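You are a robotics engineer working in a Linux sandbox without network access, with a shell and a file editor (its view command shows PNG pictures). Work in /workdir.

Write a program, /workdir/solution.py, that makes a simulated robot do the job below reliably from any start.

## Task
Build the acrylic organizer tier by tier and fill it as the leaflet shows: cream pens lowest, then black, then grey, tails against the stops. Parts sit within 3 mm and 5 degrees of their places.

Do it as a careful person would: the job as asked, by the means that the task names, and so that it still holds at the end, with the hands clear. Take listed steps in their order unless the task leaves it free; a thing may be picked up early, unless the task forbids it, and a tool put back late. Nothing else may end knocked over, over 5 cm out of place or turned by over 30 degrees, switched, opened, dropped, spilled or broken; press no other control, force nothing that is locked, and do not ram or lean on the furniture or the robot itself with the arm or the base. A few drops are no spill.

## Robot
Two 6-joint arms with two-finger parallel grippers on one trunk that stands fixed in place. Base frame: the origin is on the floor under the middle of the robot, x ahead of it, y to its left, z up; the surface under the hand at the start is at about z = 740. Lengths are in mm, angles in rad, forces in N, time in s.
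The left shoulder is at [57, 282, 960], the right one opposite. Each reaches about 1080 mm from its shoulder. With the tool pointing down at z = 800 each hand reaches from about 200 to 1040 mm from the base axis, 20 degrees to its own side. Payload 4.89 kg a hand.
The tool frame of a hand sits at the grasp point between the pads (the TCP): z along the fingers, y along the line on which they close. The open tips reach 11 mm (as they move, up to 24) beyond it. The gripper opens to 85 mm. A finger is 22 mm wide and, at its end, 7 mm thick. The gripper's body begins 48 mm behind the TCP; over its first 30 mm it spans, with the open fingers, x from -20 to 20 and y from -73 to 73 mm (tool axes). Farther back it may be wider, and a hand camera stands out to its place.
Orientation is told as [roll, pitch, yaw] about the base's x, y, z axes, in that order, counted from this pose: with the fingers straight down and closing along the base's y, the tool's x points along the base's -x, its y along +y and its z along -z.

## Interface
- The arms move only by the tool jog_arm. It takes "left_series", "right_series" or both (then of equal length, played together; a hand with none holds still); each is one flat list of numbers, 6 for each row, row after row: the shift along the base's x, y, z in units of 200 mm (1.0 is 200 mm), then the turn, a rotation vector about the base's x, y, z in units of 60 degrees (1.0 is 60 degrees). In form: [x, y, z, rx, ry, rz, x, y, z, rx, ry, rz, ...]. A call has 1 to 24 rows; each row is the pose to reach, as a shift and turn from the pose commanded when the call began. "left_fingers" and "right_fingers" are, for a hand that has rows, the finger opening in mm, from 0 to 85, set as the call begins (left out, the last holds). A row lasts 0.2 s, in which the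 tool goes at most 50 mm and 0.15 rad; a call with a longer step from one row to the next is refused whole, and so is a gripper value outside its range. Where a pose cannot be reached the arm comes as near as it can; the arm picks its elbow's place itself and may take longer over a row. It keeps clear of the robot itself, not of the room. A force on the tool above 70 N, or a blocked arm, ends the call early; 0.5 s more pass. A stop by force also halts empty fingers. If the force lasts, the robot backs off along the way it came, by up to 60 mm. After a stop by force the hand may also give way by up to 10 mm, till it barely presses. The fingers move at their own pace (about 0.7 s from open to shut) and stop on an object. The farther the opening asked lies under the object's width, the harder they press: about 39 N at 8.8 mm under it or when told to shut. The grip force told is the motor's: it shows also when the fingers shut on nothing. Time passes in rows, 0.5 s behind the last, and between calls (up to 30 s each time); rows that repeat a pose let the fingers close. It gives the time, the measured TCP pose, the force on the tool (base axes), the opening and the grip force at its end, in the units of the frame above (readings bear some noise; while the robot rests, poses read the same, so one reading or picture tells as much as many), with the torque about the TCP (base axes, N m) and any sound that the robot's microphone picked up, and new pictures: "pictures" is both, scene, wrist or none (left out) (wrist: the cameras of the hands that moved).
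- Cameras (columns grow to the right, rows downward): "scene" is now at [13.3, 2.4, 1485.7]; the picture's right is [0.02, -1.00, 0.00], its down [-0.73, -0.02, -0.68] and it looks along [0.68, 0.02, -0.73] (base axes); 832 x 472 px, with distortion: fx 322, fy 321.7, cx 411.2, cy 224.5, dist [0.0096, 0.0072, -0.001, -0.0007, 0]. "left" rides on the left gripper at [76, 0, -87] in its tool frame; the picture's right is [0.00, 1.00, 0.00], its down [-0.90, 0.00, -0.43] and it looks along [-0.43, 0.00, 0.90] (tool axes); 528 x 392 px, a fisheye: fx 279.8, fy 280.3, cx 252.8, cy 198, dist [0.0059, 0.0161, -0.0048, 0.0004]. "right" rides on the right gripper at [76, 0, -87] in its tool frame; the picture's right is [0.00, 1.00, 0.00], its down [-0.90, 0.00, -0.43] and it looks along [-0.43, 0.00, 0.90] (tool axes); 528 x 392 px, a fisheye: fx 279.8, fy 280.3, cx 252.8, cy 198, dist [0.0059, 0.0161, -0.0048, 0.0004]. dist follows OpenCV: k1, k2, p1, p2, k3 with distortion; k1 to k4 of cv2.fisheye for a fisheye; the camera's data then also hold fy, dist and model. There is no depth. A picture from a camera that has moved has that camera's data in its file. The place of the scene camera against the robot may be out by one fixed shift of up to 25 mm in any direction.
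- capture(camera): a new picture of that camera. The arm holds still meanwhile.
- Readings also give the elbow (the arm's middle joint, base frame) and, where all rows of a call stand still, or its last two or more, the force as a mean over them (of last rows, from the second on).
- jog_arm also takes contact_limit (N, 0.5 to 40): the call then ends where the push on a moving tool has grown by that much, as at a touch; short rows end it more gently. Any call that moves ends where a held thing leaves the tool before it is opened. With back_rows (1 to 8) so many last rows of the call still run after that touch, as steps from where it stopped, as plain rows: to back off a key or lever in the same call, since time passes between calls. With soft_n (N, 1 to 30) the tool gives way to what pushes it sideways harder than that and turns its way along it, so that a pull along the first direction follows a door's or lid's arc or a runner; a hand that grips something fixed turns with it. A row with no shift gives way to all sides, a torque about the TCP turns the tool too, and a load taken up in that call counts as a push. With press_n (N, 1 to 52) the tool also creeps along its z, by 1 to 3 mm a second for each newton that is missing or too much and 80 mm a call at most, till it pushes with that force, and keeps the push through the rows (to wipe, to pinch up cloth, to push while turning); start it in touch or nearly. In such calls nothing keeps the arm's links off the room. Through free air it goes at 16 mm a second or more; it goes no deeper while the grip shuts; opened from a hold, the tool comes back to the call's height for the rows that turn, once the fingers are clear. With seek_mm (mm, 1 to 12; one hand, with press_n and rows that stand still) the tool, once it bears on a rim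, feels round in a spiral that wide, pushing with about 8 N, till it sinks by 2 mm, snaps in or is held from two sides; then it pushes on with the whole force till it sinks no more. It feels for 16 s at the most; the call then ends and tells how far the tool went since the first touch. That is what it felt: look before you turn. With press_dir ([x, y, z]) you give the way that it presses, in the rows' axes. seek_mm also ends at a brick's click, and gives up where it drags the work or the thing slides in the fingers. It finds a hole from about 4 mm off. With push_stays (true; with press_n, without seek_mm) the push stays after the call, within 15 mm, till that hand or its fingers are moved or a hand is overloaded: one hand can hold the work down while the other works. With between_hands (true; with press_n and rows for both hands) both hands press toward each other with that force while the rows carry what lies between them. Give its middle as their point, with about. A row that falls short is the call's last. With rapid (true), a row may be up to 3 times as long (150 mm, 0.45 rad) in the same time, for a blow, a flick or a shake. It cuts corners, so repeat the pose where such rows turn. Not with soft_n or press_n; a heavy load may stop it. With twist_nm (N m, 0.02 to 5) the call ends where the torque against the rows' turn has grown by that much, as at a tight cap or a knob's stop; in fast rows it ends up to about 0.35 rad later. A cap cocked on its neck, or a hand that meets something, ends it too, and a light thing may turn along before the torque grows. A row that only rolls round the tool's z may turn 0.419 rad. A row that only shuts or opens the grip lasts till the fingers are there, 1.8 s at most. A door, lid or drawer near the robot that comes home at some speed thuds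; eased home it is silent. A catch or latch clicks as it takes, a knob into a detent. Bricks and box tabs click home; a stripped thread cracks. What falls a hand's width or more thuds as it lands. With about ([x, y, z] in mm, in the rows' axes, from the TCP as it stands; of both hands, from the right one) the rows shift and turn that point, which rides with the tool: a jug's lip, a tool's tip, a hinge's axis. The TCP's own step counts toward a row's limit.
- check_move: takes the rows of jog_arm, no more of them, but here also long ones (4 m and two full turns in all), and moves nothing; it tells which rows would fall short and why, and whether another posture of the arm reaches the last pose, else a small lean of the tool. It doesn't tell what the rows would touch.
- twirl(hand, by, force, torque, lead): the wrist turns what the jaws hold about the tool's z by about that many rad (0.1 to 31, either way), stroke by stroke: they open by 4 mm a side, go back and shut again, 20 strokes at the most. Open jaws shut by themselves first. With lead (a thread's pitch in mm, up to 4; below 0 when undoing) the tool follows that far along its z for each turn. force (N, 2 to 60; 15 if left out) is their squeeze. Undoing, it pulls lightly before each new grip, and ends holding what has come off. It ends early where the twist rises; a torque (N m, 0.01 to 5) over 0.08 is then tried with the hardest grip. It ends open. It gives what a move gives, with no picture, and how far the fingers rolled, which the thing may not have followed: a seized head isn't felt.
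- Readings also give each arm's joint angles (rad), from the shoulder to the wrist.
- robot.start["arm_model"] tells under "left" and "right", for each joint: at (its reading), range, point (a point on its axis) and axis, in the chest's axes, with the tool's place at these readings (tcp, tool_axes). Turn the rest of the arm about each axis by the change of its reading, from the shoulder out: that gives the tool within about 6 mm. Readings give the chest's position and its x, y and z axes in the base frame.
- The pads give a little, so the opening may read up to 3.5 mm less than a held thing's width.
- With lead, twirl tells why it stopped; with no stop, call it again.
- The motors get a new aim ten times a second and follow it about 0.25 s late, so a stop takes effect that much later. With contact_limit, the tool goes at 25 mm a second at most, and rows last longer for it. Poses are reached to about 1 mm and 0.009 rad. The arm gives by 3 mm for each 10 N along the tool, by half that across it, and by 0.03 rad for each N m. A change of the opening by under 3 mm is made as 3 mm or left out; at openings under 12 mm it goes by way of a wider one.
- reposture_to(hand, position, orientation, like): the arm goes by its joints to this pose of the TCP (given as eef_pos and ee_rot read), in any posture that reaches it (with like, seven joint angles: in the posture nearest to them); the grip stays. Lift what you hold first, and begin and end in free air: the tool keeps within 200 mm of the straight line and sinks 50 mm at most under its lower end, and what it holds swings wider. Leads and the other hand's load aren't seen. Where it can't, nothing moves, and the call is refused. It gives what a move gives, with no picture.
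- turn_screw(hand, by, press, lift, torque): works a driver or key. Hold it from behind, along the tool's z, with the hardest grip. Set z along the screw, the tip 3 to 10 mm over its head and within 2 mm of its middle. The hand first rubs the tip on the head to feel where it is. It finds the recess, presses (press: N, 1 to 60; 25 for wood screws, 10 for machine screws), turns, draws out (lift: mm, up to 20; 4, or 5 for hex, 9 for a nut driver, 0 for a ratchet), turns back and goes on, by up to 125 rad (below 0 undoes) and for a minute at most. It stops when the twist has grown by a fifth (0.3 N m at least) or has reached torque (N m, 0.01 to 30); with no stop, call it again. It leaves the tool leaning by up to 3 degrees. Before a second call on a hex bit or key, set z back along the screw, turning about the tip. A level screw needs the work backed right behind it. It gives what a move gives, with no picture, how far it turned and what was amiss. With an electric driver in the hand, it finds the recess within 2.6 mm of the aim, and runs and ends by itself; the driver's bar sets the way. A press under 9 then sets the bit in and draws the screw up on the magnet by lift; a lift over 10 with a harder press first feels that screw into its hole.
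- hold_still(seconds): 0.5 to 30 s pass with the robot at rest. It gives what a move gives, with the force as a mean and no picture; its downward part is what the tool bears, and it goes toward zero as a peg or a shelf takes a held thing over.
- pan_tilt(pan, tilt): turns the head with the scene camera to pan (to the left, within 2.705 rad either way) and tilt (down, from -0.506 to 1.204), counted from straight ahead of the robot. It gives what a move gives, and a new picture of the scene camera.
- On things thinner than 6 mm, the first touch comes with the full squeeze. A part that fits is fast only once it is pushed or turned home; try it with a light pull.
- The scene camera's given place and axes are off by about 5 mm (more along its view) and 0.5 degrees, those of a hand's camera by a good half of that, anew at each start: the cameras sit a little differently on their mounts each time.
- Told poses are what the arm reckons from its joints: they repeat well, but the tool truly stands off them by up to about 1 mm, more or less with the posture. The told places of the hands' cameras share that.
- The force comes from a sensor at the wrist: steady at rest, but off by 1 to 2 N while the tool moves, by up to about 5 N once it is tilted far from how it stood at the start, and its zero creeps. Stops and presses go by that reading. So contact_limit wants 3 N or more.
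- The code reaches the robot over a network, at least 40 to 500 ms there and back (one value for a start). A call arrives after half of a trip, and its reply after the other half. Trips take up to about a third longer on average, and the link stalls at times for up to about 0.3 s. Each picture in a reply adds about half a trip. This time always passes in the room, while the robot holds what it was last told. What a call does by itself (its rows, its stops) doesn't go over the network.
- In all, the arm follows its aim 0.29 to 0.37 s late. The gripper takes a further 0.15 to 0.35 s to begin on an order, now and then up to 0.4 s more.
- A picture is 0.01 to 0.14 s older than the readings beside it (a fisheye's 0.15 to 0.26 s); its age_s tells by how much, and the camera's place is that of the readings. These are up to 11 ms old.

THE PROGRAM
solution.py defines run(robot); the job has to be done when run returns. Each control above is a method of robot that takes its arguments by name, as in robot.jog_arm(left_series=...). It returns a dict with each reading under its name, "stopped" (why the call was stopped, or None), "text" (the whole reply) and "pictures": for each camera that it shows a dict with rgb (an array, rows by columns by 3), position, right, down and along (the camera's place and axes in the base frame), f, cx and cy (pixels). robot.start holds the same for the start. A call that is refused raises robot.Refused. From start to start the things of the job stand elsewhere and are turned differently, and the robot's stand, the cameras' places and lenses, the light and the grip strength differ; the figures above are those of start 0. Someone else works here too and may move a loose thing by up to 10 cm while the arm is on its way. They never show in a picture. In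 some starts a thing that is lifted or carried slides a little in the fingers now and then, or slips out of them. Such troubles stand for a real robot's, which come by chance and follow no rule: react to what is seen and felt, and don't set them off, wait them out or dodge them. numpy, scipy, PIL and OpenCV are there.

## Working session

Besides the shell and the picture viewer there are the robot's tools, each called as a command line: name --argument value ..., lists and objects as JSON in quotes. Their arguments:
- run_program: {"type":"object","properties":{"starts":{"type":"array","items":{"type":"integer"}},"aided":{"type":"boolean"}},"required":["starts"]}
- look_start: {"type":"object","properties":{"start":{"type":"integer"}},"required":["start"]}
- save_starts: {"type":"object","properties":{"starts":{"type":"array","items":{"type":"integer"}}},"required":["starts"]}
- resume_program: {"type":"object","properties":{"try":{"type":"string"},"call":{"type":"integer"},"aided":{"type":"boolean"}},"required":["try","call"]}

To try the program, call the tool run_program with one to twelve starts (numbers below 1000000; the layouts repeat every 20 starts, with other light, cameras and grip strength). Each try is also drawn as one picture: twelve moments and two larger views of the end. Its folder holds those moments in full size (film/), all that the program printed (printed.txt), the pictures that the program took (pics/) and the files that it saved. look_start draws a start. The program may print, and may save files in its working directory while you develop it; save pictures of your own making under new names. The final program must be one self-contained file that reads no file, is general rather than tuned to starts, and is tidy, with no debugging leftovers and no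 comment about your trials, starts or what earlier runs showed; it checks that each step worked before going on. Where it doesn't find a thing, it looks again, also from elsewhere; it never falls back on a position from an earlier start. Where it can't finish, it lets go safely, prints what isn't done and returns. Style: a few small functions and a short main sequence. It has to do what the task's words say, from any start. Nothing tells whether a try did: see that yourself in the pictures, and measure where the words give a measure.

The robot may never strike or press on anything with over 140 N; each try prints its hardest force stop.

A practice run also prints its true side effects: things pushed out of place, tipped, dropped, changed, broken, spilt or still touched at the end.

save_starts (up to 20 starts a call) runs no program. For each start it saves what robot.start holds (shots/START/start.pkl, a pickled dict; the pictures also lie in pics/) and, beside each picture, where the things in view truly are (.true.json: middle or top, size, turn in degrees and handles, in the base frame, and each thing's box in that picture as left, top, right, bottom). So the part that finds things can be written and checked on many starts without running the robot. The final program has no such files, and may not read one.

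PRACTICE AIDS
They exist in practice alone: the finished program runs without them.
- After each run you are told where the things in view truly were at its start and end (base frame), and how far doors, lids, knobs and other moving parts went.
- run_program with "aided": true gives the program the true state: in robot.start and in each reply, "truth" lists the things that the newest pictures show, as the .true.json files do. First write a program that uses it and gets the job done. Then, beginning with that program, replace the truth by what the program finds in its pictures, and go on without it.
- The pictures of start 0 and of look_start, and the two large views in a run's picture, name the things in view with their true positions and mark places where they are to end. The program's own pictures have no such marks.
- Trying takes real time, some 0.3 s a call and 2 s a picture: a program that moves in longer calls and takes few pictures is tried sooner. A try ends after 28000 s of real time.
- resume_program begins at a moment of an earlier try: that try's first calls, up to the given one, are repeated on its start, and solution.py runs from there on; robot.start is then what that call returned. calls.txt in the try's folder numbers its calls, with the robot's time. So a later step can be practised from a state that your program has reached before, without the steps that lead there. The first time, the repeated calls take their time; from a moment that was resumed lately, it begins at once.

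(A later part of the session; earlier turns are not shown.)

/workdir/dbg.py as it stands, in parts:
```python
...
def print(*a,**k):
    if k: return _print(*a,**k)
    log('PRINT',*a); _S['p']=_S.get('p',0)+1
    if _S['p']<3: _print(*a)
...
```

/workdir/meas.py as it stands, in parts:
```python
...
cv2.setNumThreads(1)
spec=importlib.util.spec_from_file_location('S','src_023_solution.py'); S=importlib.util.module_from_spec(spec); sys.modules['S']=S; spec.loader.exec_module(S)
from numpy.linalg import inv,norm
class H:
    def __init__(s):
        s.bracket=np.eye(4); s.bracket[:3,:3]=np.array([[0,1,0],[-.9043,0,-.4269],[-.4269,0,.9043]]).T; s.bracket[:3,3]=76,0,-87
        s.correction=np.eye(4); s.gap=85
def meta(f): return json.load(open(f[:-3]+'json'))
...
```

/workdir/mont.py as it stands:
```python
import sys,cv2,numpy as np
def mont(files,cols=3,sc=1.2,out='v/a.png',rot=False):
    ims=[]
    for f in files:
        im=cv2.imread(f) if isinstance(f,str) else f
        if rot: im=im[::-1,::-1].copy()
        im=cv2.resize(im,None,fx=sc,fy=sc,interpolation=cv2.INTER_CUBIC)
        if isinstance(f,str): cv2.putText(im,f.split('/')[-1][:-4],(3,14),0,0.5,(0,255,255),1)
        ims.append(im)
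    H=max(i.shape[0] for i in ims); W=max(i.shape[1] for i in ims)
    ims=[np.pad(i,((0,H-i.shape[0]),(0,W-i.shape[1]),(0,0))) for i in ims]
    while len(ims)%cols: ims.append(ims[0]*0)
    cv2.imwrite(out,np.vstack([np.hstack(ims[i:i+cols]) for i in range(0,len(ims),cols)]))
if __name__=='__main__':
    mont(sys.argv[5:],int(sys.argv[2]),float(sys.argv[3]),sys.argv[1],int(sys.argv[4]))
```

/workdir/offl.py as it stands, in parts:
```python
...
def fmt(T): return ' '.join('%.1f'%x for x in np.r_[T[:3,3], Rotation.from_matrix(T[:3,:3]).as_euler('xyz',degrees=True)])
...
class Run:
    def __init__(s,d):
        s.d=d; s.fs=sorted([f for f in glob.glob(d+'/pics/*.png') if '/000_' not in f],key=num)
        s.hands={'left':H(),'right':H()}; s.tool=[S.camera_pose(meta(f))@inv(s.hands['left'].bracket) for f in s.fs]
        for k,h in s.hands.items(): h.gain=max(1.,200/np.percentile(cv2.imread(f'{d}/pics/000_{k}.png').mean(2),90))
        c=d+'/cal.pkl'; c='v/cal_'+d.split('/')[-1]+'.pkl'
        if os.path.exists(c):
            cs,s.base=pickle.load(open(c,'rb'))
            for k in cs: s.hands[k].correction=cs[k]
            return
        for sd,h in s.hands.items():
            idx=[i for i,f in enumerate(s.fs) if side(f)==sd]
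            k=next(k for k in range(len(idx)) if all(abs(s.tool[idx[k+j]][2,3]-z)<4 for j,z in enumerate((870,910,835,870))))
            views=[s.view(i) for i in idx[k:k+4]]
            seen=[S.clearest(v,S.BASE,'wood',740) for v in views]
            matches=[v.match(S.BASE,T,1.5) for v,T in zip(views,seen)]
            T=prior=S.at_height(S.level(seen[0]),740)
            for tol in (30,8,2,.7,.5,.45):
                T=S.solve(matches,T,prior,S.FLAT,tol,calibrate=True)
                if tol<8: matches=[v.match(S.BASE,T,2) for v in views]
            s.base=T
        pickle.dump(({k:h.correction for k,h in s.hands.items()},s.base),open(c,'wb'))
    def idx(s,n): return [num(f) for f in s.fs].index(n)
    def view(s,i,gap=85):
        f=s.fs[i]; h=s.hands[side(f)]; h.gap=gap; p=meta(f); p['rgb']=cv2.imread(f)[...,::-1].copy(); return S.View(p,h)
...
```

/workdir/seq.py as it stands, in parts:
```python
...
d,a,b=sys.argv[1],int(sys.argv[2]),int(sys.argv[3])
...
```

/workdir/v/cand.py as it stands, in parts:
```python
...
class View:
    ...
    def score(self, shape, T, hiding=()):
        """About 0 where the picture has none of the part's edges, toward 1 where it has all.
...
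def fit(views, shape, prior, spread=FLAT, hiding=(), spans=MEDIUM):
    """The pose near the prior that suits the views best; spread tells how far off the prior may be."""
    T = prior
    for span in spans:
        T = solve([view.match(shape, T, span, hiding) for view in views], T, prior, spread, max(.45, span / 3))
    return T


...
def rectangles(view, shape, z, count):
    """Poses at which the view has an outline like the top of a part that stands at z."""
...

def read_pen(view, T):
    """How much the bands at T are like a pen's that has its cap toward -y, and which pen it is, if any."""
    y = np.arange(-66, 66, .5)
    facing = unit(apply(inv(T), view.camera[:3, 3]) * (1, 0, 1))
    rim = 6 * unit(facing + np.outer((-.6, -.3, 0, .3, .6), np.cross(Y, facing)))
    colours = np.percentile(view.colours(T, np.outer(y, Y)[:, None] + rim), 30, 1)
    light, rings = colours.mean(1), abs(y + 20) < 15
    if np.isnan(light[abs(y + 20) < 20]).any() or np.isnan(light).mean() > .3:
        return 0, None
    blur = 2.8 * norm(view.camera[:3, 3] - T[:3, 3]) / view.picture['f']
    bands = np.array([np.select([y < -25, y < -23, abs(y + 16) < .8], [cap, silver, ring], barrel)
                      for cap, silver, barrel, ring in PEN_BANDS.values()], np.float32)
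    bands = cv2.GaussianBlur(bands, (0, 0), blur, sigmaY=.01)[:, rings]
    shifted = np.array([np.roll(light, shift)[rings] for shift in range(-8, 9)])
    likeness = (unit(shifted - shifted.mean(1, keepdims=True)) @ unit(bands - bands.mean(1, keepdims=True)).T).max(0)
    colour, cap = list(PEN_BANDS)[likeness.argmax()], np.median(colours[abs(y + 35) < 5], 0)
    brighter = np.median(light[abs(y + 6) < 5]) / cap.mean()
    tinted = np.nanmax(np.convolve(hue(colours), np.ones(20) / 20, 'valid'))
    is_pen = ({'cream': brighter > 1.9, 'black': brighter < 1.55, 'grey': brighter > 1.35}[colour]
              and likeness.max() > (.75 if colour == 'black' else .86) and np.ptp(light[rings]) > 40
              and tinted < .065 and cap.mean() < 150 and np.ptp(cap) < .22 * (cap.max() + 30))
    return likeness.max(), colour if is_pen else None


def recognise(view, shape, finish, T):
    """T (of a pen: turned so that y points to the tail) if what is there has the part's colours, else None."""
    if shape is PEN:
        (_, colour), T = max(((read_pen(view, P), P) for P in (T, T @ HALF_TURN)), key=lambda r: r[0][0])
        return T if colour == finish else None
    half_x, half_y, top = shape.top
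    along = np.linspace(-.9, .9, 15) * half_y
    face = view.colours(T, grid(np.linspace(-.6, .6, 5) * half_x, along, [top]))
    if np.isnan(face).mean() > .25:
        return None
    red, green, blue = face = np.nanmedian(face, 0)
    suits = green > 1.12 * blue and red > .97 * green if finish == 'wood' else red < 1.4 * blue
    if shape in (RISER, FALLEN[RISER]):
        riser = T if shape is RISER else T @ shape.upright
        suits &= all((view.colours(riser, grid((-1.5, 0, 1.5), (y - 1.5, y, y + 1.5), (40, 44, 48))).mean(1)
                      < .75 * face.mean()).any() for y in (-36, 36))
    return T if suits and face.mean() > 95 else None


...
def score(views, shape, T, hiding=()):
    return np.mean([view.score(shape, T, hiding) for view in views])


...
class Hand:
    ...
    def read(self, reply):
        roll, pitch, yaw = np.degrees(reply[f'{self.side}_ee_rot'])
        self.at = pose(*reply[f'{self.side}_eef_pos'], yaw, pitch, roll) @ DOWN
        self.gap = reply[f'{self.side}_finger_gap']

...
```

View /workdir/v/a.png

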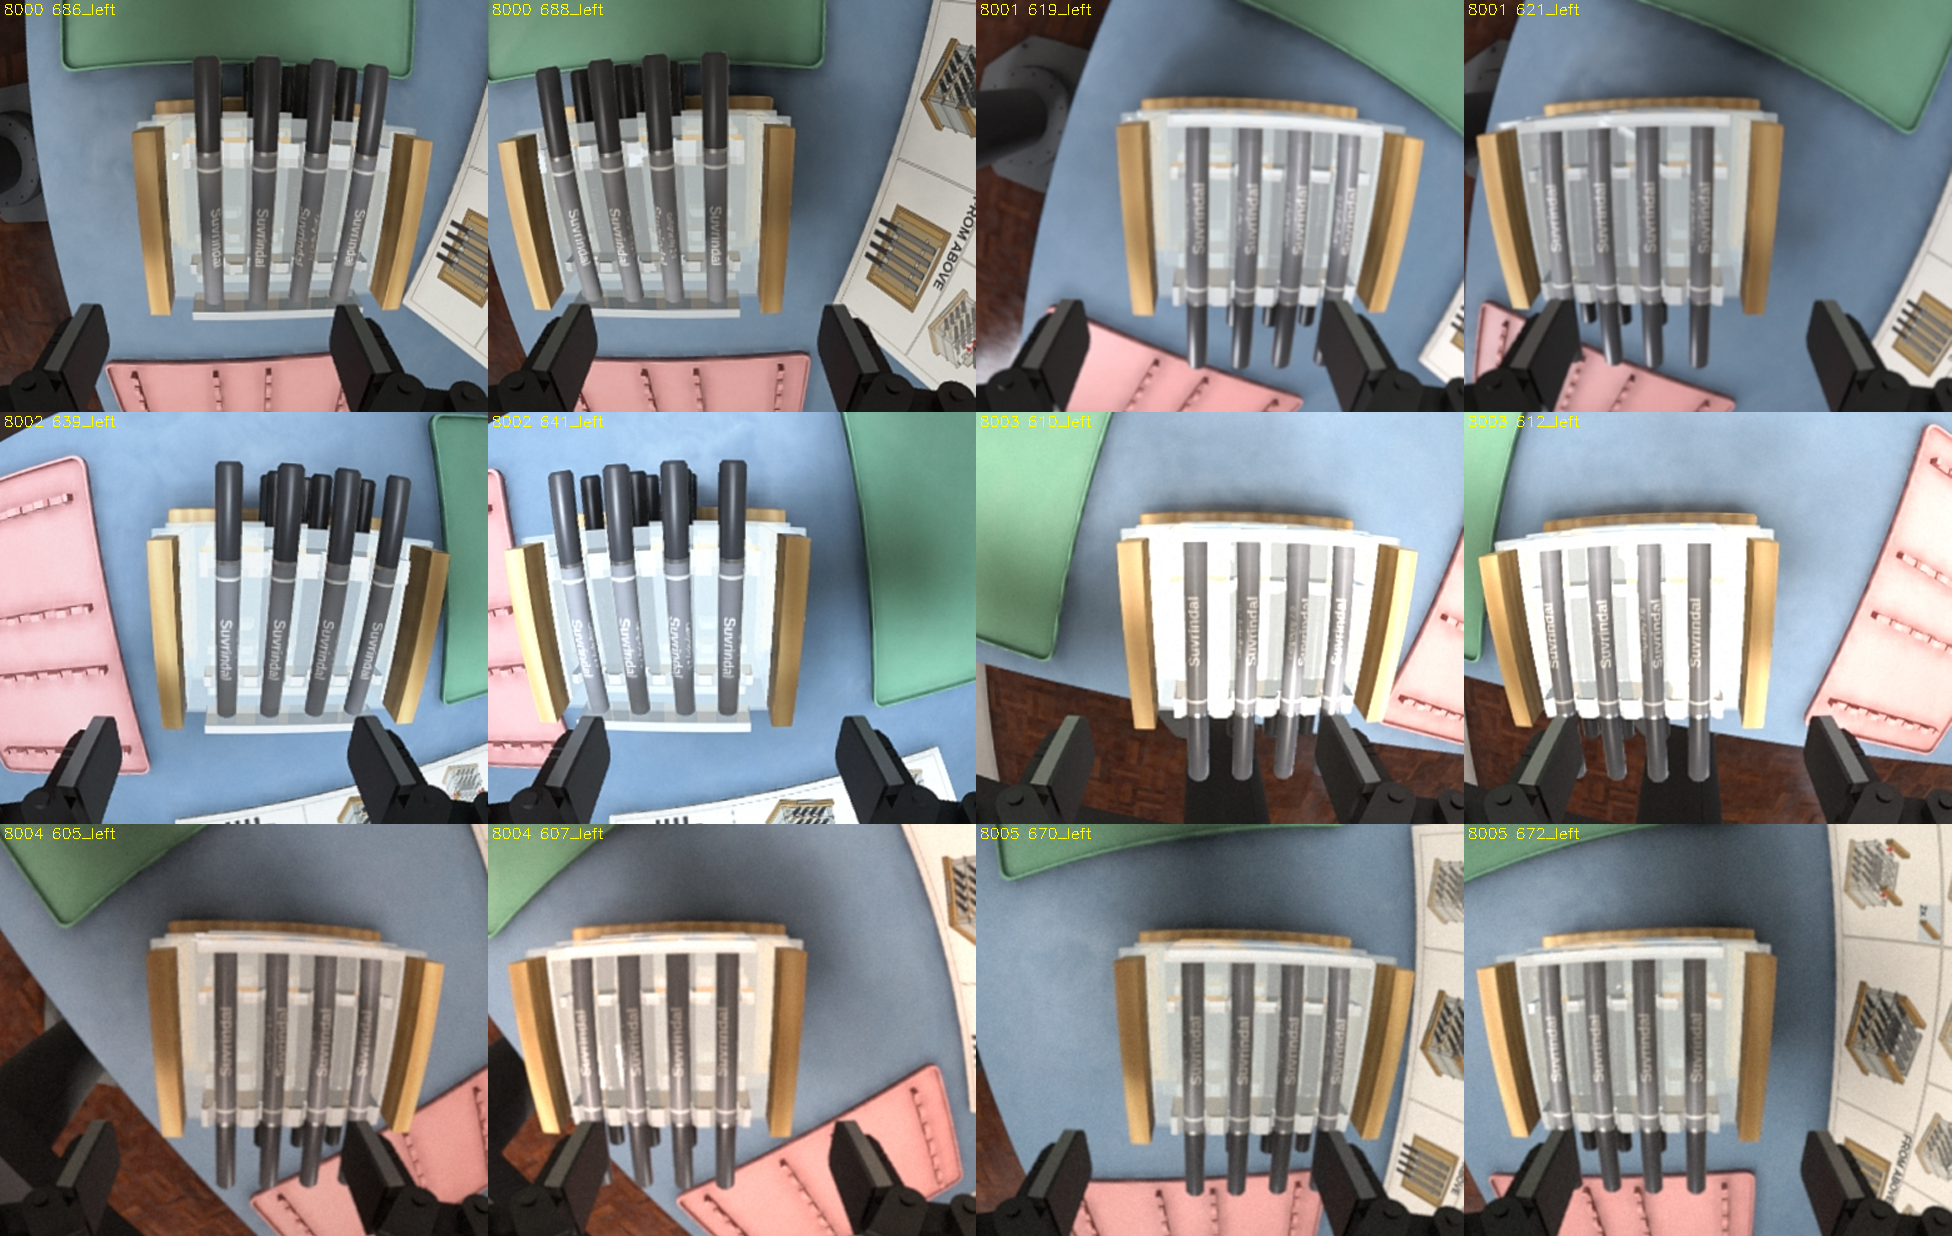

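View /workdir/v/b.png

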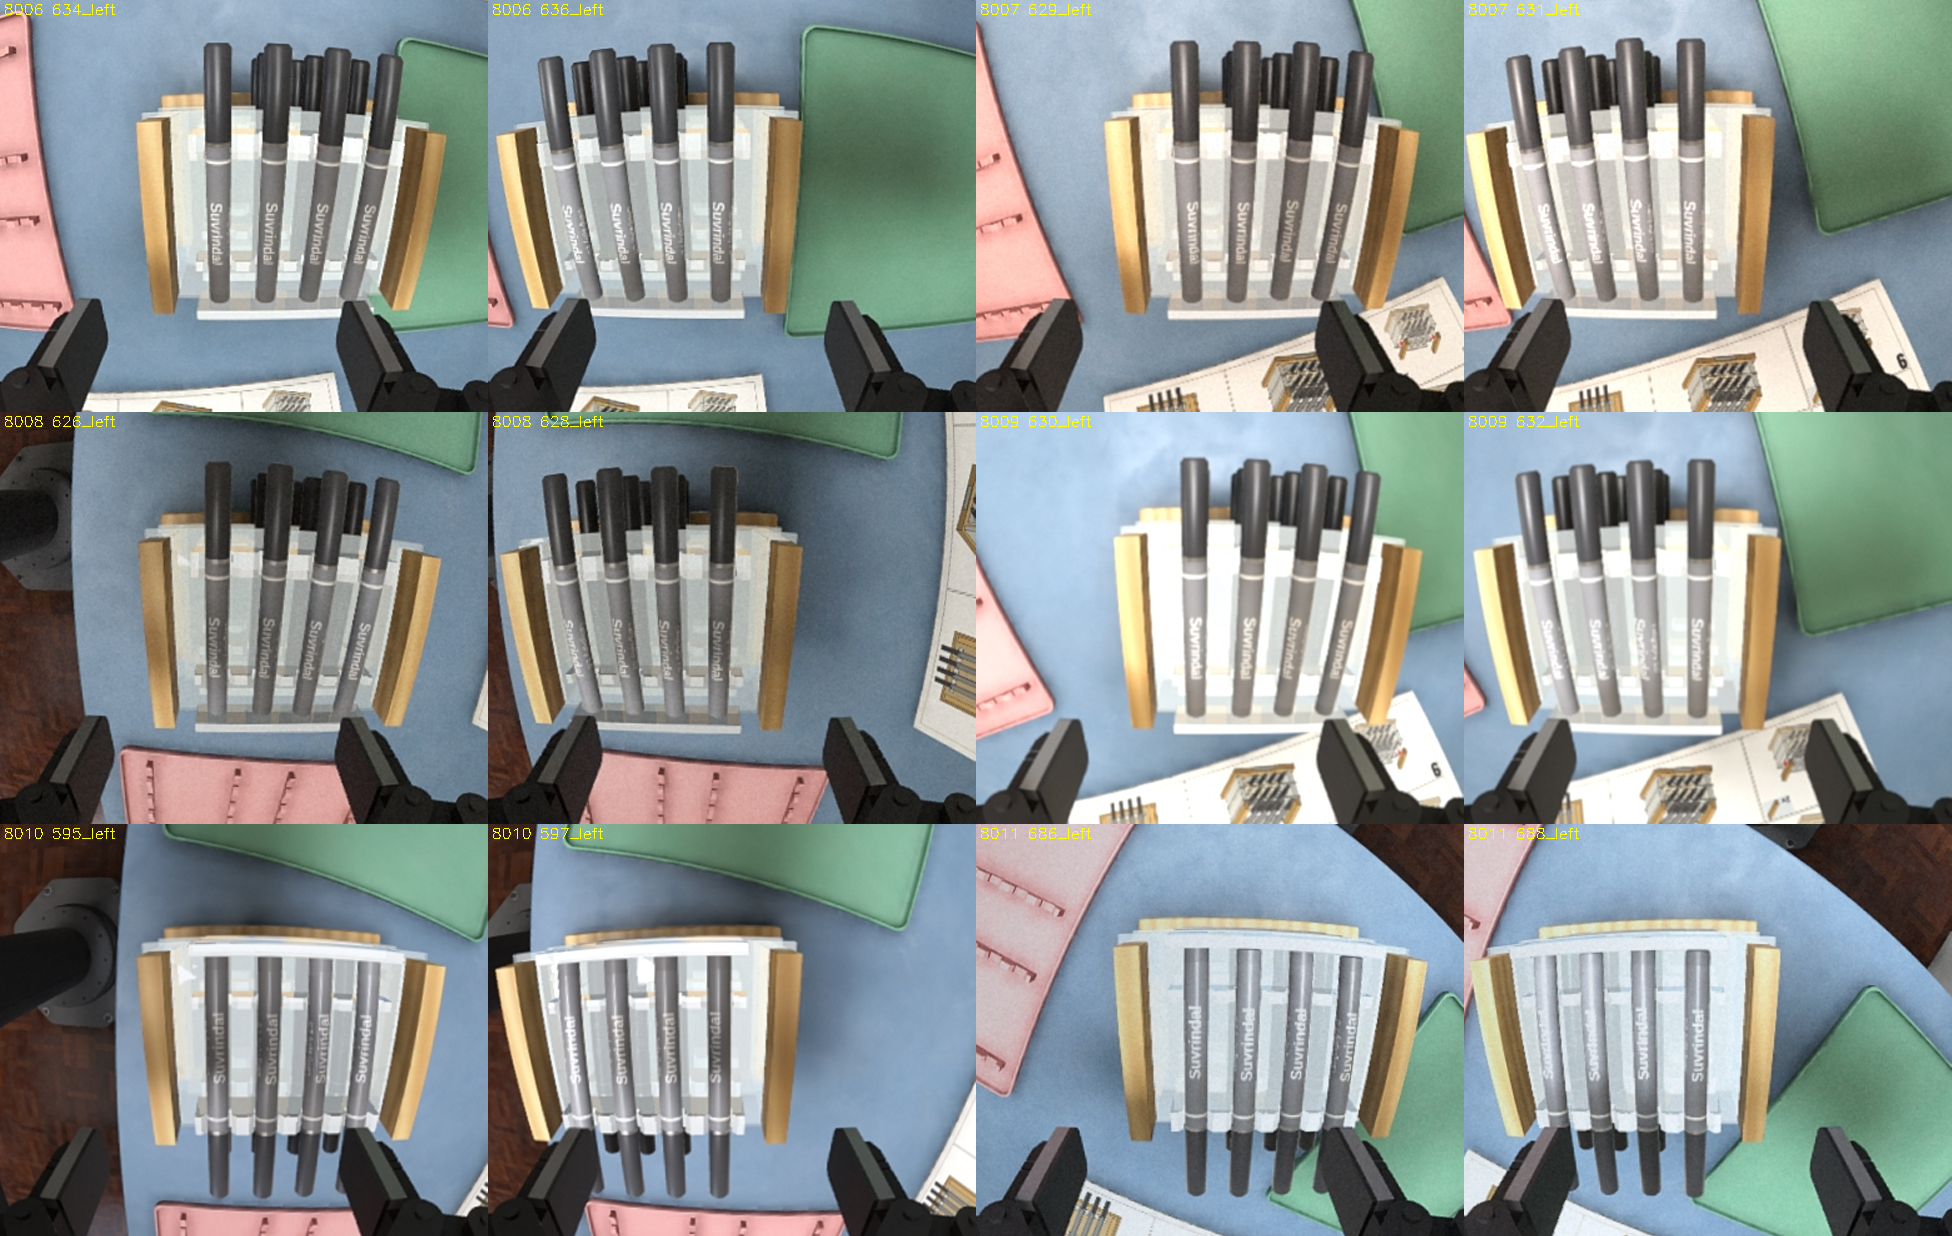

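```bash
cd /workdir && sed -i "s#'src_023_solution.py'#__import__('os').environ.get('SOL','v/cand.py')#; s/s.correction=np.eye(4); s.gap=85/s.correction=np.eye(4); s.gap=85; s.gain=1./" meas.py && python3 meas.py 033; cat seq.py | head -20; ls runs/033_start8011/pics/*.png | sed 's#.*/##; s/.png//' | awk -F_ '$1>530 && $1<620' | paste -s -d' '
```

```text
8000 t0 281_left   |-0.3  0.9 -0.0 0.6 |-0.6 -0.3 -0.6 1.5 |-0.6 -0.2 -0.6 1.3 | 0.3 -0.8 -0.3 1.5 | 0.1 -0.2 -0.1 0.2 | 0.2  0.2  0.0 0.4
8000 t1 492_left   |-0.3  2.1  0.2 0.7 |-0.5 -0.5 -0.8 1.1 |-0.5 -0.5 -0.6 1.2 | 0.5 -0.6 -0.1 0.3 |-0.1 -0.8 -0.4 0.4 | 0.4 -0.7 -0.0 0.4
8000 t2 686_left   | 0.5 -0.0  0.6 0.2 | 0.4 -0.1  0.5 0.1 |-0.5 -0.1  0.6 0.1 | 0.1 -0.1  0.9 0.2 |-0.1 -0.6  0.3 0.4 | 0.2 -1.4  0.6 1.0
8001 t0 213_left   | 0.1 -0.8  0.2 0.5 |-0.6 -0.9  0.2 0.4 |-0.7 -0.9  0.1 0.4 | 0.0  1.7  0.8 0.3 | 0.3 -0.2 -0.5 0.5 | 0.3 -0.2 -0.0 0.1
8001 t1 427_left   | 0.1 -0.9 -1.1 0.2 |-0.1 -1.0 -0.2 0.7 |-0.1 -0.9 -0.2 0.7 | 0.3 -0.9  0.4 0.8 |-0.1 -0.1 -0.6 0.8 | 0.3  0.5  0.3 0.4
8001 t2 619_left   | 0.4 -0.8 -0.3 0.3 | 0.5 -0.8  0.0 0.2 |-0.6 -0.6 -0.1 0.1 | 0.5 -0.8  0.5 0.2 | 0.5  0.0 -0.2 0.5 | 0.7  0.3  0.4 1.0
8002 t0 249_left   |-0.2  0.1  0.3 0.5 | 0.2  0.0  0.4 0.1 |-0.6 -0.0  0.8 0.2 |-0.5  0.1  0.8 0.5 | 0.4  0.0  0.1 0.3 | 0.1 -0.1  0.4 0.3
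8002 t1 446_left   | 0.3  0.2 -0.9 0.1 | 0.5  0.3 -0.7 0.1 |-0.3  0.4 -0.6 0.1 | 0.5 -0.6 -0.4 0.4 | 0.2 -1.0 -0.9 0.1 | 0.6  0.2 -0.7 0.2
8002 t2 639_left   | 0.1  0.0  0.2 0.1 |-0.7 -0.1  0.2 0.2 |-0.2 -0.1  0.0 1.0 |-0.0 -0.9  0.3 0.6 | 0.3 -1.1 -0.1 0.2 | 0.5 -0.5 -0.0 0.7
8003 t0 214_left   |-0.8 -0.8 -1.3 0.3 |-0.6 -0.6 -1.0 0.4 |-0.2 -0.7 -0.9 0.7 | 0.1  0.9  0.1 0.6 |-0.3 -0.1 -1.1 0.5 |-0.1 -0.3  0.2 0.3
8003 t1 414_left   |-0.2 -0.8 -1.1 0.7 |-0.1 -0.8 -1.0 0.7 |-0.5 -0.8 -0.7 0.6 |-0.3 -0.8 -0.5 0.6 | 0.1 -1.2 -0.5 1.0 |-0.0 -0.8  0.1 0.5
8003 t2 610_left   |-0.3 -0.9 -0.5 0.6 | 0.5 -0.7 -0.6 0.6 | 0.6 -0.6 -0.2 0.6 |-0.2 -0.7 -0.3 1.1 |-0.1 -1.0 -0.5 0.8 | 0.2 -0.2  0.6 0.9
8004 t0 206_left   |-0.4 -0.7 -1.0 1.1 |-0.7 -0.7 -0.4 0.7 |-0.6 -0.6 -0.5 0.8 | 0.8 -0.6 -1.0 1.1 |-0.4 -0.7 -0.7 0.5 |-0.3  0.1 -0.2 0.2
8004 t1 410_left   |-0.6 -0.8 -1.3 0.8 | 0.0 -0.8 -0.9 0.2 | 0.6 -0.9 -0.3 0.4 | 0.7 -0.8 -0.7 1.3 | 0.1 -1.0 -0.4 0.7 | 0.1  0.4 -0.0 0.6
8004 t2 605_left   | 0.5 -0.8  0.9 0.1 | 0.7 -0.8  0.6 0.1 | 0.1 -0.8  0.7 0.2 |-0.6  2.4  1.0 0.1 |-0.1 -0.3  0.6 1.4 |-0.1  0.5  1.1 1.2
8005 t0 264_left   |-0.1 -0.8 -0.8 1.6 |-0.5 -0.7 -0.7 1.5 |-0.6 -0.8 -0.6 1.6 |-0.4  1.3  0.5 0.3 |-0.5 -0.0 -0.8 0.8 | 0.3  0.1  0.2 0.2
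8005 t1 459_left   | 0.2 -0.9 -1.1 1.1 | 0.7 -1.0 -0.8 0.6 |-0.2 -1.0 -0.7 0.5 | 0.2 -1.2  0.6 0.6 | 0.5 -0.0 -0.2 0.4 | 0.5  0.1  0.7 0.4
8005 t2 670_left   | 0.0 -0.8 -0.6 1.2 |-0.5 -0.9 -0.1 0.3 |-0.3 -0.9 -0.2 0.6 |-0.1 -0.8  0.4 0.5 |-0.5 -0.0  0.0 0.9 | 0.9  0.5  0.3 1.0
8006 t0 242_left   | 0.4  0.2 -0.0 0.5 | 0.4  0.3 -0.4 0.4 |-0.5  0.2 -0.5 0.3 |-0.1  0.2 -0.5 0.6 | 0.3  0.2 -0.2 0.2 | 0.7 -0.2 -0.9 0.3
8006 t1 439_left   |-0.3  0.2 -0.5 0.2 | 0.1  0.1 -0.4 0.2 | 0.2  0.0 -0.4 0.2 | 0.6  0.1 -0.3 0.3 | 0.6 -1.0 -0.5 0.3 | 1.1 -1.1 -0.5 0.7
8006 t2 634_left   | 0.3  0.0  0.3 0.1 |-0.4 -0.1  0.2 0.1 |-0.4 -0.1  0.0 0.1 |-0.2 -0.3  0.1 0.6 | 0.5 -1.1  0.2 0.5 | 0.3 -1.3 -0.2 0.7
8007 t0 238_left   |-0.2 -1.3  1.1 0.5 |-0.3  0.2  1.1 0.3 |-0.5  0.2  0.8 0.2 |-0.2  0.2  1.0 0.4 | 0.1 -0.6  0.9 0.3 |-0.7 -1.0  0.4 0.3
8007 t1 435_left   | 0.2  0.1 -0.2 0.1 | 0.4 -0.3 -0.1 0.3 |-0.2 -0.4  0.0 0.2 |-0.4 -1.2 -0.1 0.2 | 0.0 -0.8  0.0 0.3 |-0.2 -1.4 -0.1 0.4
8007 t2 629_left   | 0.2  0.1 -0.0 0.1 |-0.1 -1.1 -0.2 0.1 |-0.4 -0.1 -0.2 0.2 |-0.4 -0.2 -0.1 0.2 |-0.0 -0.9 -0.0 0.4 | 0.1 -1.3 -0.4 0.5
8008 t0 236_left   |-0.7  0.7  0.4 0.7 |-0.5 -0.5 -0.0 0.8 |-0.5 -0.5 -0.1 1.1 |-0.3 -0.6  0.4 1.5 |-0.5  0.4  0.2 0.3 |-0.4 -0.4  0.3 0.4
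8008 t1 432_left   |-0.9 -0.7 -0.6 1.1 |-0.4 -0.6 -0.6 1.2 |-0.5 -0.7 -0.4 0.9 |-0.2 -0.7 -0.3 1.1 |-0.5 -0.2 -0.2 0.5 |-0.6  0.4  0.3 0.8
8008 t2 626_left   | 0.7  0.2  0.7 0.3 | 0.6 -0.2  0.7 0.2 |-0.7 -0.9  0.6 0.2 | 0.3 -0.9  0.5 0.1 | 0.3 -0.0  0.7 0.8 | 0.0 -0.3  0.4 0.8
8009 t0 240_left   |-0.2  0.0  0.7 0.6 |-0.5  0.0  0.1 0.3 |-0.3 -0.7  0.3 0.8 |-0.0  0.1  0.0 0.6 | 0.4 -0.4  0.4 0.4 | 0.2  0.3 -0.1 0.4
8009 t1 436_left   |-0.3  0.0 -0.9 0.3 |-0.2 -0.1 -0.9 0.5 |-0.1  0.1 -0.7 0.1 | 0.3 -0.7 -0.4 0.6 | 0.3 -1.1 -0.6 0.7 | 1.2  0.1 -0.6 0.6
8009 t2 630_left   | 0.5 -0.4  0.0 0.3 | 0.5 -0.9  0.1 0.2 |-0.0 -0.2  0.0 0.0 | 0.5 -0.4  0.1 0.2 | 0.5 -1.4  0.5 0.8 | 0.4 -0.6 -0.3 0.9
8010 t0 207_left   |-0.1  2.3  1.2 0.2 |-0.4 -0.7  0.4 0.5 |-0.7 -0.7  0.6 0.4 |-0.7  1.9  1.1 0.6 | 0.6  0.6  0.2 0.3 | 0.0 -0.3  0.4 0.3
8010 t1 403_left   | 0.2  1.8  0.2 0.6 | 0.2 -0.8 -0.1 0.1 |-0.6 -0.8 -0.2 0.2 |-0.4 -0.8  0.0 0.2 |-0.1 -0.9  0.0 0.6 | 0.4 -0.1 -0.2 0.4
8010 t2 595_left   |-0.4  1.8  0.4 0.2 |-0.3  1.2  0.4 0.1 |-0.6  1.4  0.3 0.1 |-0.5 -0.6  0.2 0.1 | 0.3 -0.2  0.2 0.5 | 0.6  0.2 -0.1 0.8
8011 t0 224_left   | 1.7 -3.1  0.9 3.2 | 2.4  0.4  1.8 4.6 | 0.1  1.0  1.2 0.2 |-0.6  1.8 -3.1 1.6 |-1.1 -0.6 -1.7 1.6 | 0.2  0.9  1.1 1.4
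8011 t1 424_left   | 0.1 -2.5  0.6 0.2 | 2.9  1.1  0.8 4.6 | 1.3  1.0  2.0 2.4 |-0.6  0.8 -1.9 1.4 |-0.9  0.2 -1.5 1.2 | 0.4  0.1  1.2 1.1
8011 t2 686_left   |-0.5 -0.9 -0.8 0.9 | 0.5  1.0  0.5 1.1 | 1.6  1.0  2.4 3.3 |-0.7  1.8 -2.8 1.9 |-0.0 -0.1  0.2 0.6 |-0.2  0.4  4.7 1.6
import sys,glob,cv2,json,numpy as np
from mont import mont
d,a,b=sys.argv[1],int(sys.argv[2]),int(sys.argv[3])
fs=sorted([f for f in glob.glob(f'runs/{d}/pics/*.png') if a<=int(f.split('/')[-1].split('_')[0])<=b],key=lambda f:int(f.split('/')[-1].split('_')[0]))
mont(fs,int(sys.argv[4]) if len(sys.argv)>4 else 4,float(sys.argv[5]) if len(sys.argv)>5 else .8)
print([f.split('/')[-1][:-4] for f in fs])
535_right 542_right 544_right 546_right 550_right 553_right 555_right 558_right 561_right 563_right 566_right 570_right 573_right 576_right 579_right 582_right 585_right 588_right 591_right 594_right 599_left 601_left 605_right 607_right 610_right 613_right 617_right
```

```bash
cd /workdir && sed -i 's/k=next(k for k in range(len(idx)) if all/k=max(k for k in range(min(16,len(idx)-4)) if all/' meas.py offl.py && rm -f v/cal_033_start8011.pkl v/st_033_start8011.pkl && python3 meas.py 033_start8011; python3 seq.py 033_start8011 545 618 6 .6; cp v/a.png v/c.png; python3 seq.py 033_start8011 1 20 6 .6; cp v/a.png v/d.png
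```

```text
8011 t0 224_left   |-0.2  0.6 -0.2 0.4 |-0.1 -0.1 -0.3 1.2 |-0.4  0.2 -0.3 0.9 |-0.2 -0.3  0.2 1.2 | 0.3 -0.5 -0.4 0.4 | 0.0 -0.2  0.2 0.5
8011 t1 424_left   | 0.5 -0.7  0.0 0.1 |-0.6 -0.6 -0.2 0.5 | 0.1 -0.5 -0.3 1.2 |-0.2  1.9  0.5 0.6 | 1.0 -0.0 -0.0 0.2 | 1.0  0.1  0.1 0.5
8011 t2 686_left   | 0.4 -0.6 -0.4 1.1 |-0.4 -0.5 -0.2 0.7 |-0.4 -0.5 -0.7 1.0 |-0.3 -0.5  0.1 0.7 | 0.6 -0.2 -0.2 0.6 | 0.2  0.1 -0.0 0.6
['546_right', '550_right', '553_right', '555_right', '558_right', '561_right', '563_right', '566_right', '570_right', '573_right', '576_right', '579_right', '582_right', '585_right', '588_right', '591_right', '594_right', '599_left', '601_left', '605_right', '607_right', '610_right', '613_right', '617_right']
['004_left', '007_left', '009_left', '012_left', '015_left', '018_left']
```

View /workdir/v/c.png

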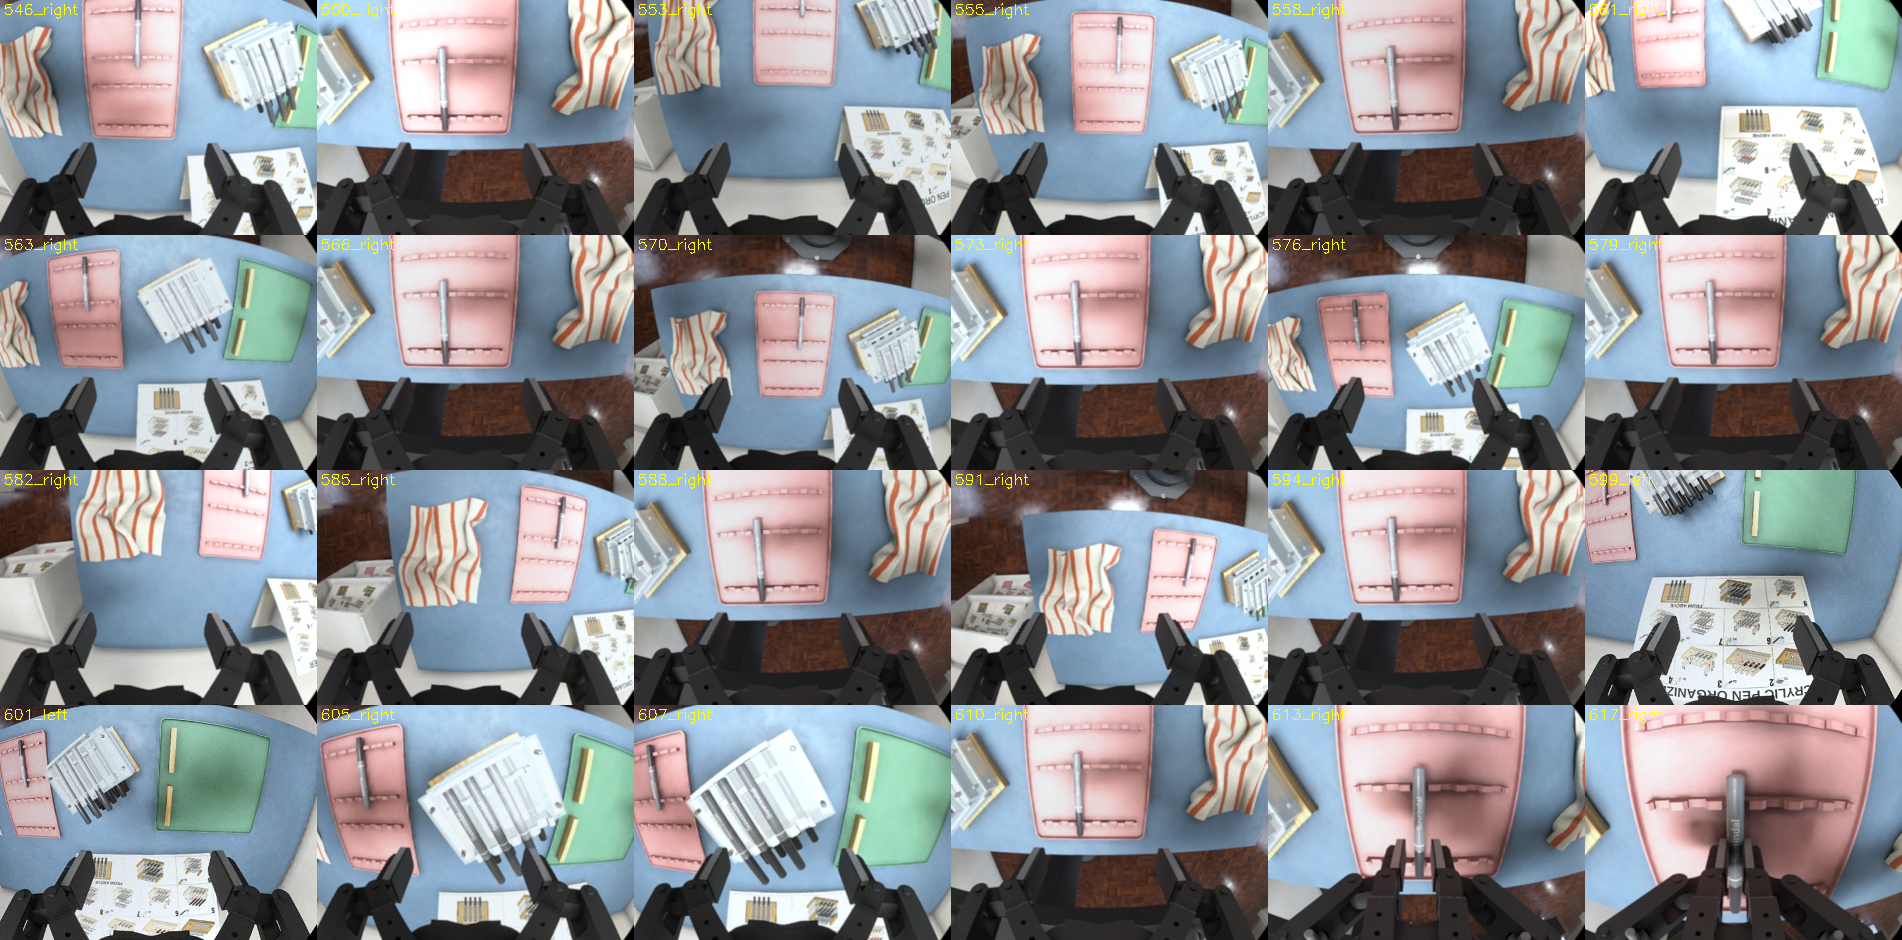

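View /workdir/v/d.png

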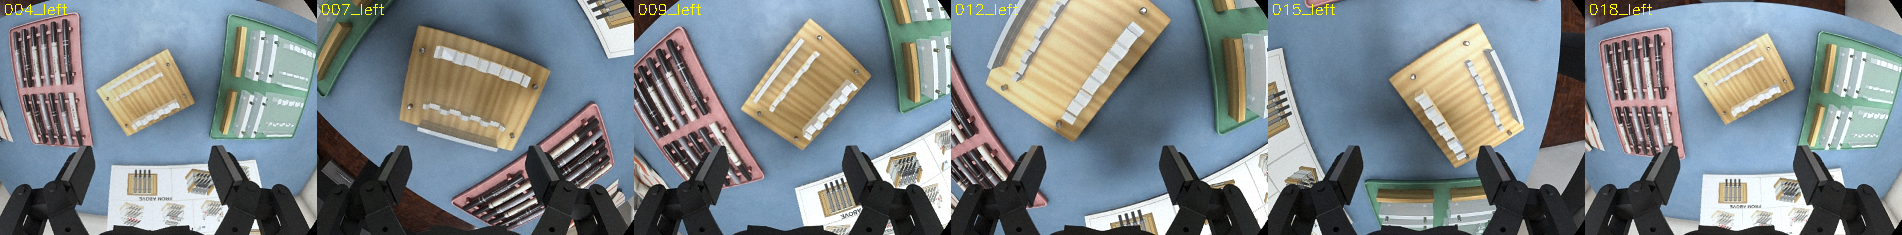

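```bash
cd /workdir && cat > s5.py <<'EOF'
from offl import *
from mont import mont
import re
src=open(os.environ['SOL']).read()
f=src[src.index('def read_pen'):src.index('def recognise')].replace("return likeness.max(), colour if is_pen else None","return likeness.max(), (colour, bool(is_pen), likeness.round(2).tolist(), 'br %.2f ptp %.0f tint %.3f cap %.0f capptp %.2f'%(brighter,np.ptp(light[rings]),tinted,cap.mean(),np.ptp(cap)/(cap.max()+30)))").replace('def read_pen','def rp')
exec(f,S.__dict__)
R=Run('runs/'+sys.argv[1]); ims=[]
for n in map(int,sys.argv[2:]):
    v=R.view(R.idx(n)); c=[S.fit([v],S.PEN,T,spans=S.NARROW) for T in S.rectangles(v,S.PEN,756,60)]
    c=sorted([T for T in c if norm(T[:2,3]-v.tool[:2,3])<70],key=lambda T:-v.score(S.PEN,T))[:2]
    for T in c: print(n,fmt(T),round(v.score(S.PEN,T),2),max((S.rp(v,P) for P in (T,T@S.HALF_TURN)),key=lambda r:r[0])[1])
    ims.append(cv2.imread(R.fs[R.idx(n)])[20:260,130:400])
mont(ims[:4],4,1.8)
EOF
SOL=v/cand.py python3 s5.py 033_start8011 550 558 566 573 579 588 594 610
```

```text
550 512.5 -162.6 756.0 -0.0 0.0 88.0 0.52 ('grey', False, [0.41999998688697815, 0.27000001072883606, 0.44999998807907104], 'br 0.86 ptp 85 tint 0.048 cap 250 capptp 0.03')
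550 468.2 -161.4 756.0 -0.0 0.0 88.8 0.23 ('grey', True, [0.9200000166893005, 0.41999998688697815, 0.9800000190734863], 'br 1.94 ptp 136 tint 0.032 cap 118 capptp 0.04')
558 509.7 -162.7 756.0 -0.0 -0.0 87.9 0.26 ('grey', False, [0.46000000834465027, 0.3199999928474426, 0.47999998927116394], 'br 0.84 ptp 65 tint 0.051 cap 215 capptp 0.07')
558 496.0 -161.9 756.0 0.0 -0.0 89.0 0.12 ('black', False, [-0.3400000035762787, 0.5799999833106995, 0.0], 'br 0.92 ptp 28 tint 0.039 cap 203 capptp 0.06')
566 512.7 -162.5 756.0 0.0 -0.0 88.1 0.45 ('cream', False, [0.38999998569488525, 0.07000000029802322, 0.2800000011920929], 'br 0.99 ptp 21 tint 0.054 cap 205 capptp 0.05')
566 468.9 -161.3 756.0 -0.0 0.0 89.0 0.17 ('grey', True, [0.9200000166893005, 0.41999998688697815, 0.9800000190734863], 'br 1.95 ptp 127 tint 0.032 cap 107 capptp 0.04')
573 509.7 -162.4 756.0 -0.0 -0.0 88.1 0.22 ('grey', False, [0.5699999928474426, 0.3700000047683716, 0.6000000238418579], 'br 0.85 ptp 78 tint 0.051 cap 239 capptp 0.06')
573 468.3 -161.2 756.0 0.0 -0.0 89.1 0.21 ('grey', True, [0.9300000071525574, 0.41999998688697815, 0.9800000190734863], 'br 1.99 ptp 136 tint 0.034 cap 111 capptp 0.04')
579 509.6 -162.6 756.0 -0.0 -0.0 87.9 0.24 ('grey', False, [0.5600000023841858, 0.38999998569488525, 0.5899999737739563], 'br 0.86 ptp 62 tint 0.052 cap 231 capptp 0.06')
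579 494.7 -161.8 756.0 0.0 -0.0 88.9 0.2 ('black', False, [-0.20999999344348907, 0.5799999833106995, 0.03999999910593033], 'br 0.93 ptp 25 tint 0.037 cap 212 capptp 0.06')
588 512.6 -162.5 756.0 -0.0 0.0 87.9 0.46 ('grey', False, [0.27000001072883606, 0.20999999344348907, 0.3100000023841858], 'br 0.83 ptp 71 tint 0.054 cap 227 capptp 0.04')
588 468.6 -161.3 756.0 -0.0 0.0 89.1 0.16 ('grey', True, [0.9200000166893005, 0.4300000071525574, 0.9800000190734863], 'br 2.02 ptp 128 tint 0.033 cap 103 capptp 0.05')
594 512.4 -162.3 756.0 -0.0 0.0 88.0 0.5 ('grey', False, [0.3100000023841858, 0.2199999988079071, 0.3400000035762787], 'br 0.84 ptp 77 tint 0.056 cap 235 capptp 0.04')
594 497.9 -161.7 756.0 0.0 -0.0 89.0 0.25 ('black', False, [-0.2199999988079071, 0.30000001192092896, -0.029999999329447746], 'br 0.92 ptp 29 tint 0.039 cap 214 capptp 0.06')
610 470.6 -161.4 756.0 -0.0 0.0 88.8 0.56 ('grey', True, [0.9300000071525574, 0.4300000071525574, 0.9800000190734863], 'br 1.96 ptp 127 tint 0.027 cap 107 capptp 0.04')
610 512.8 -162.6 756.0 0.0 -0.0 88.1 0.49 ('grey', False, [0.23000000417232513, 0.20000000298023224, 0.28999999165534973], 'br 0.84 ptp 66 tint 0.056 cap 229 capptp 0.05')
```

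View /workdir/v/a.png

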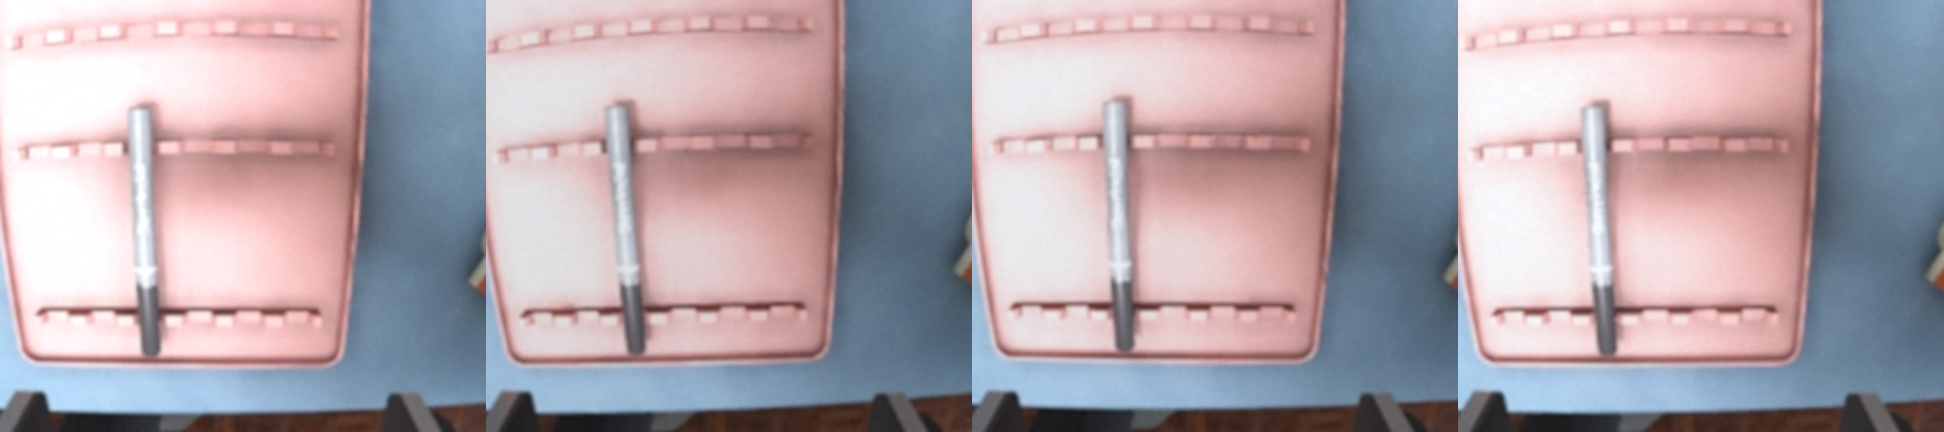

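```bash
cd /workdir && python3 seq.py 033_start8000 178 201 7 .5; cp v/a.png v/c.png; python3 seq.py 033_start8000 340 370 6 .55; cp v/a.png v/d.png; python3 seq.py 033_start8000 50 95 6 .55; cp v/a.png v/e.png; python3 - <<'EOF'
import cv2,numpy as np
ims=[cv2.imread(f'v/{k}.png') for k in 'cde']; W=max(i.shape[1] for i in ims)
cv2.imwrite('v/a.png',np.vstack([np.pad(i,((0,12),(0,W-i.shape[1]),(0,0))) for i in ims]))
EOF
```

```text
['179_right', '181_right', '184_right', '186_right', '188_right', '190_right', '193_right', '196_right', '200_right']
['340_right', '342_right', '344_right', '346_right', '349_right', '351_right', '353_right', '355_right', '357_right', '359_right', '362_right', '365_right', '369_right']
['052_left', '064_left', '067_left', '069_left', '073_left', '077_left', '089_left', '092_left']
```

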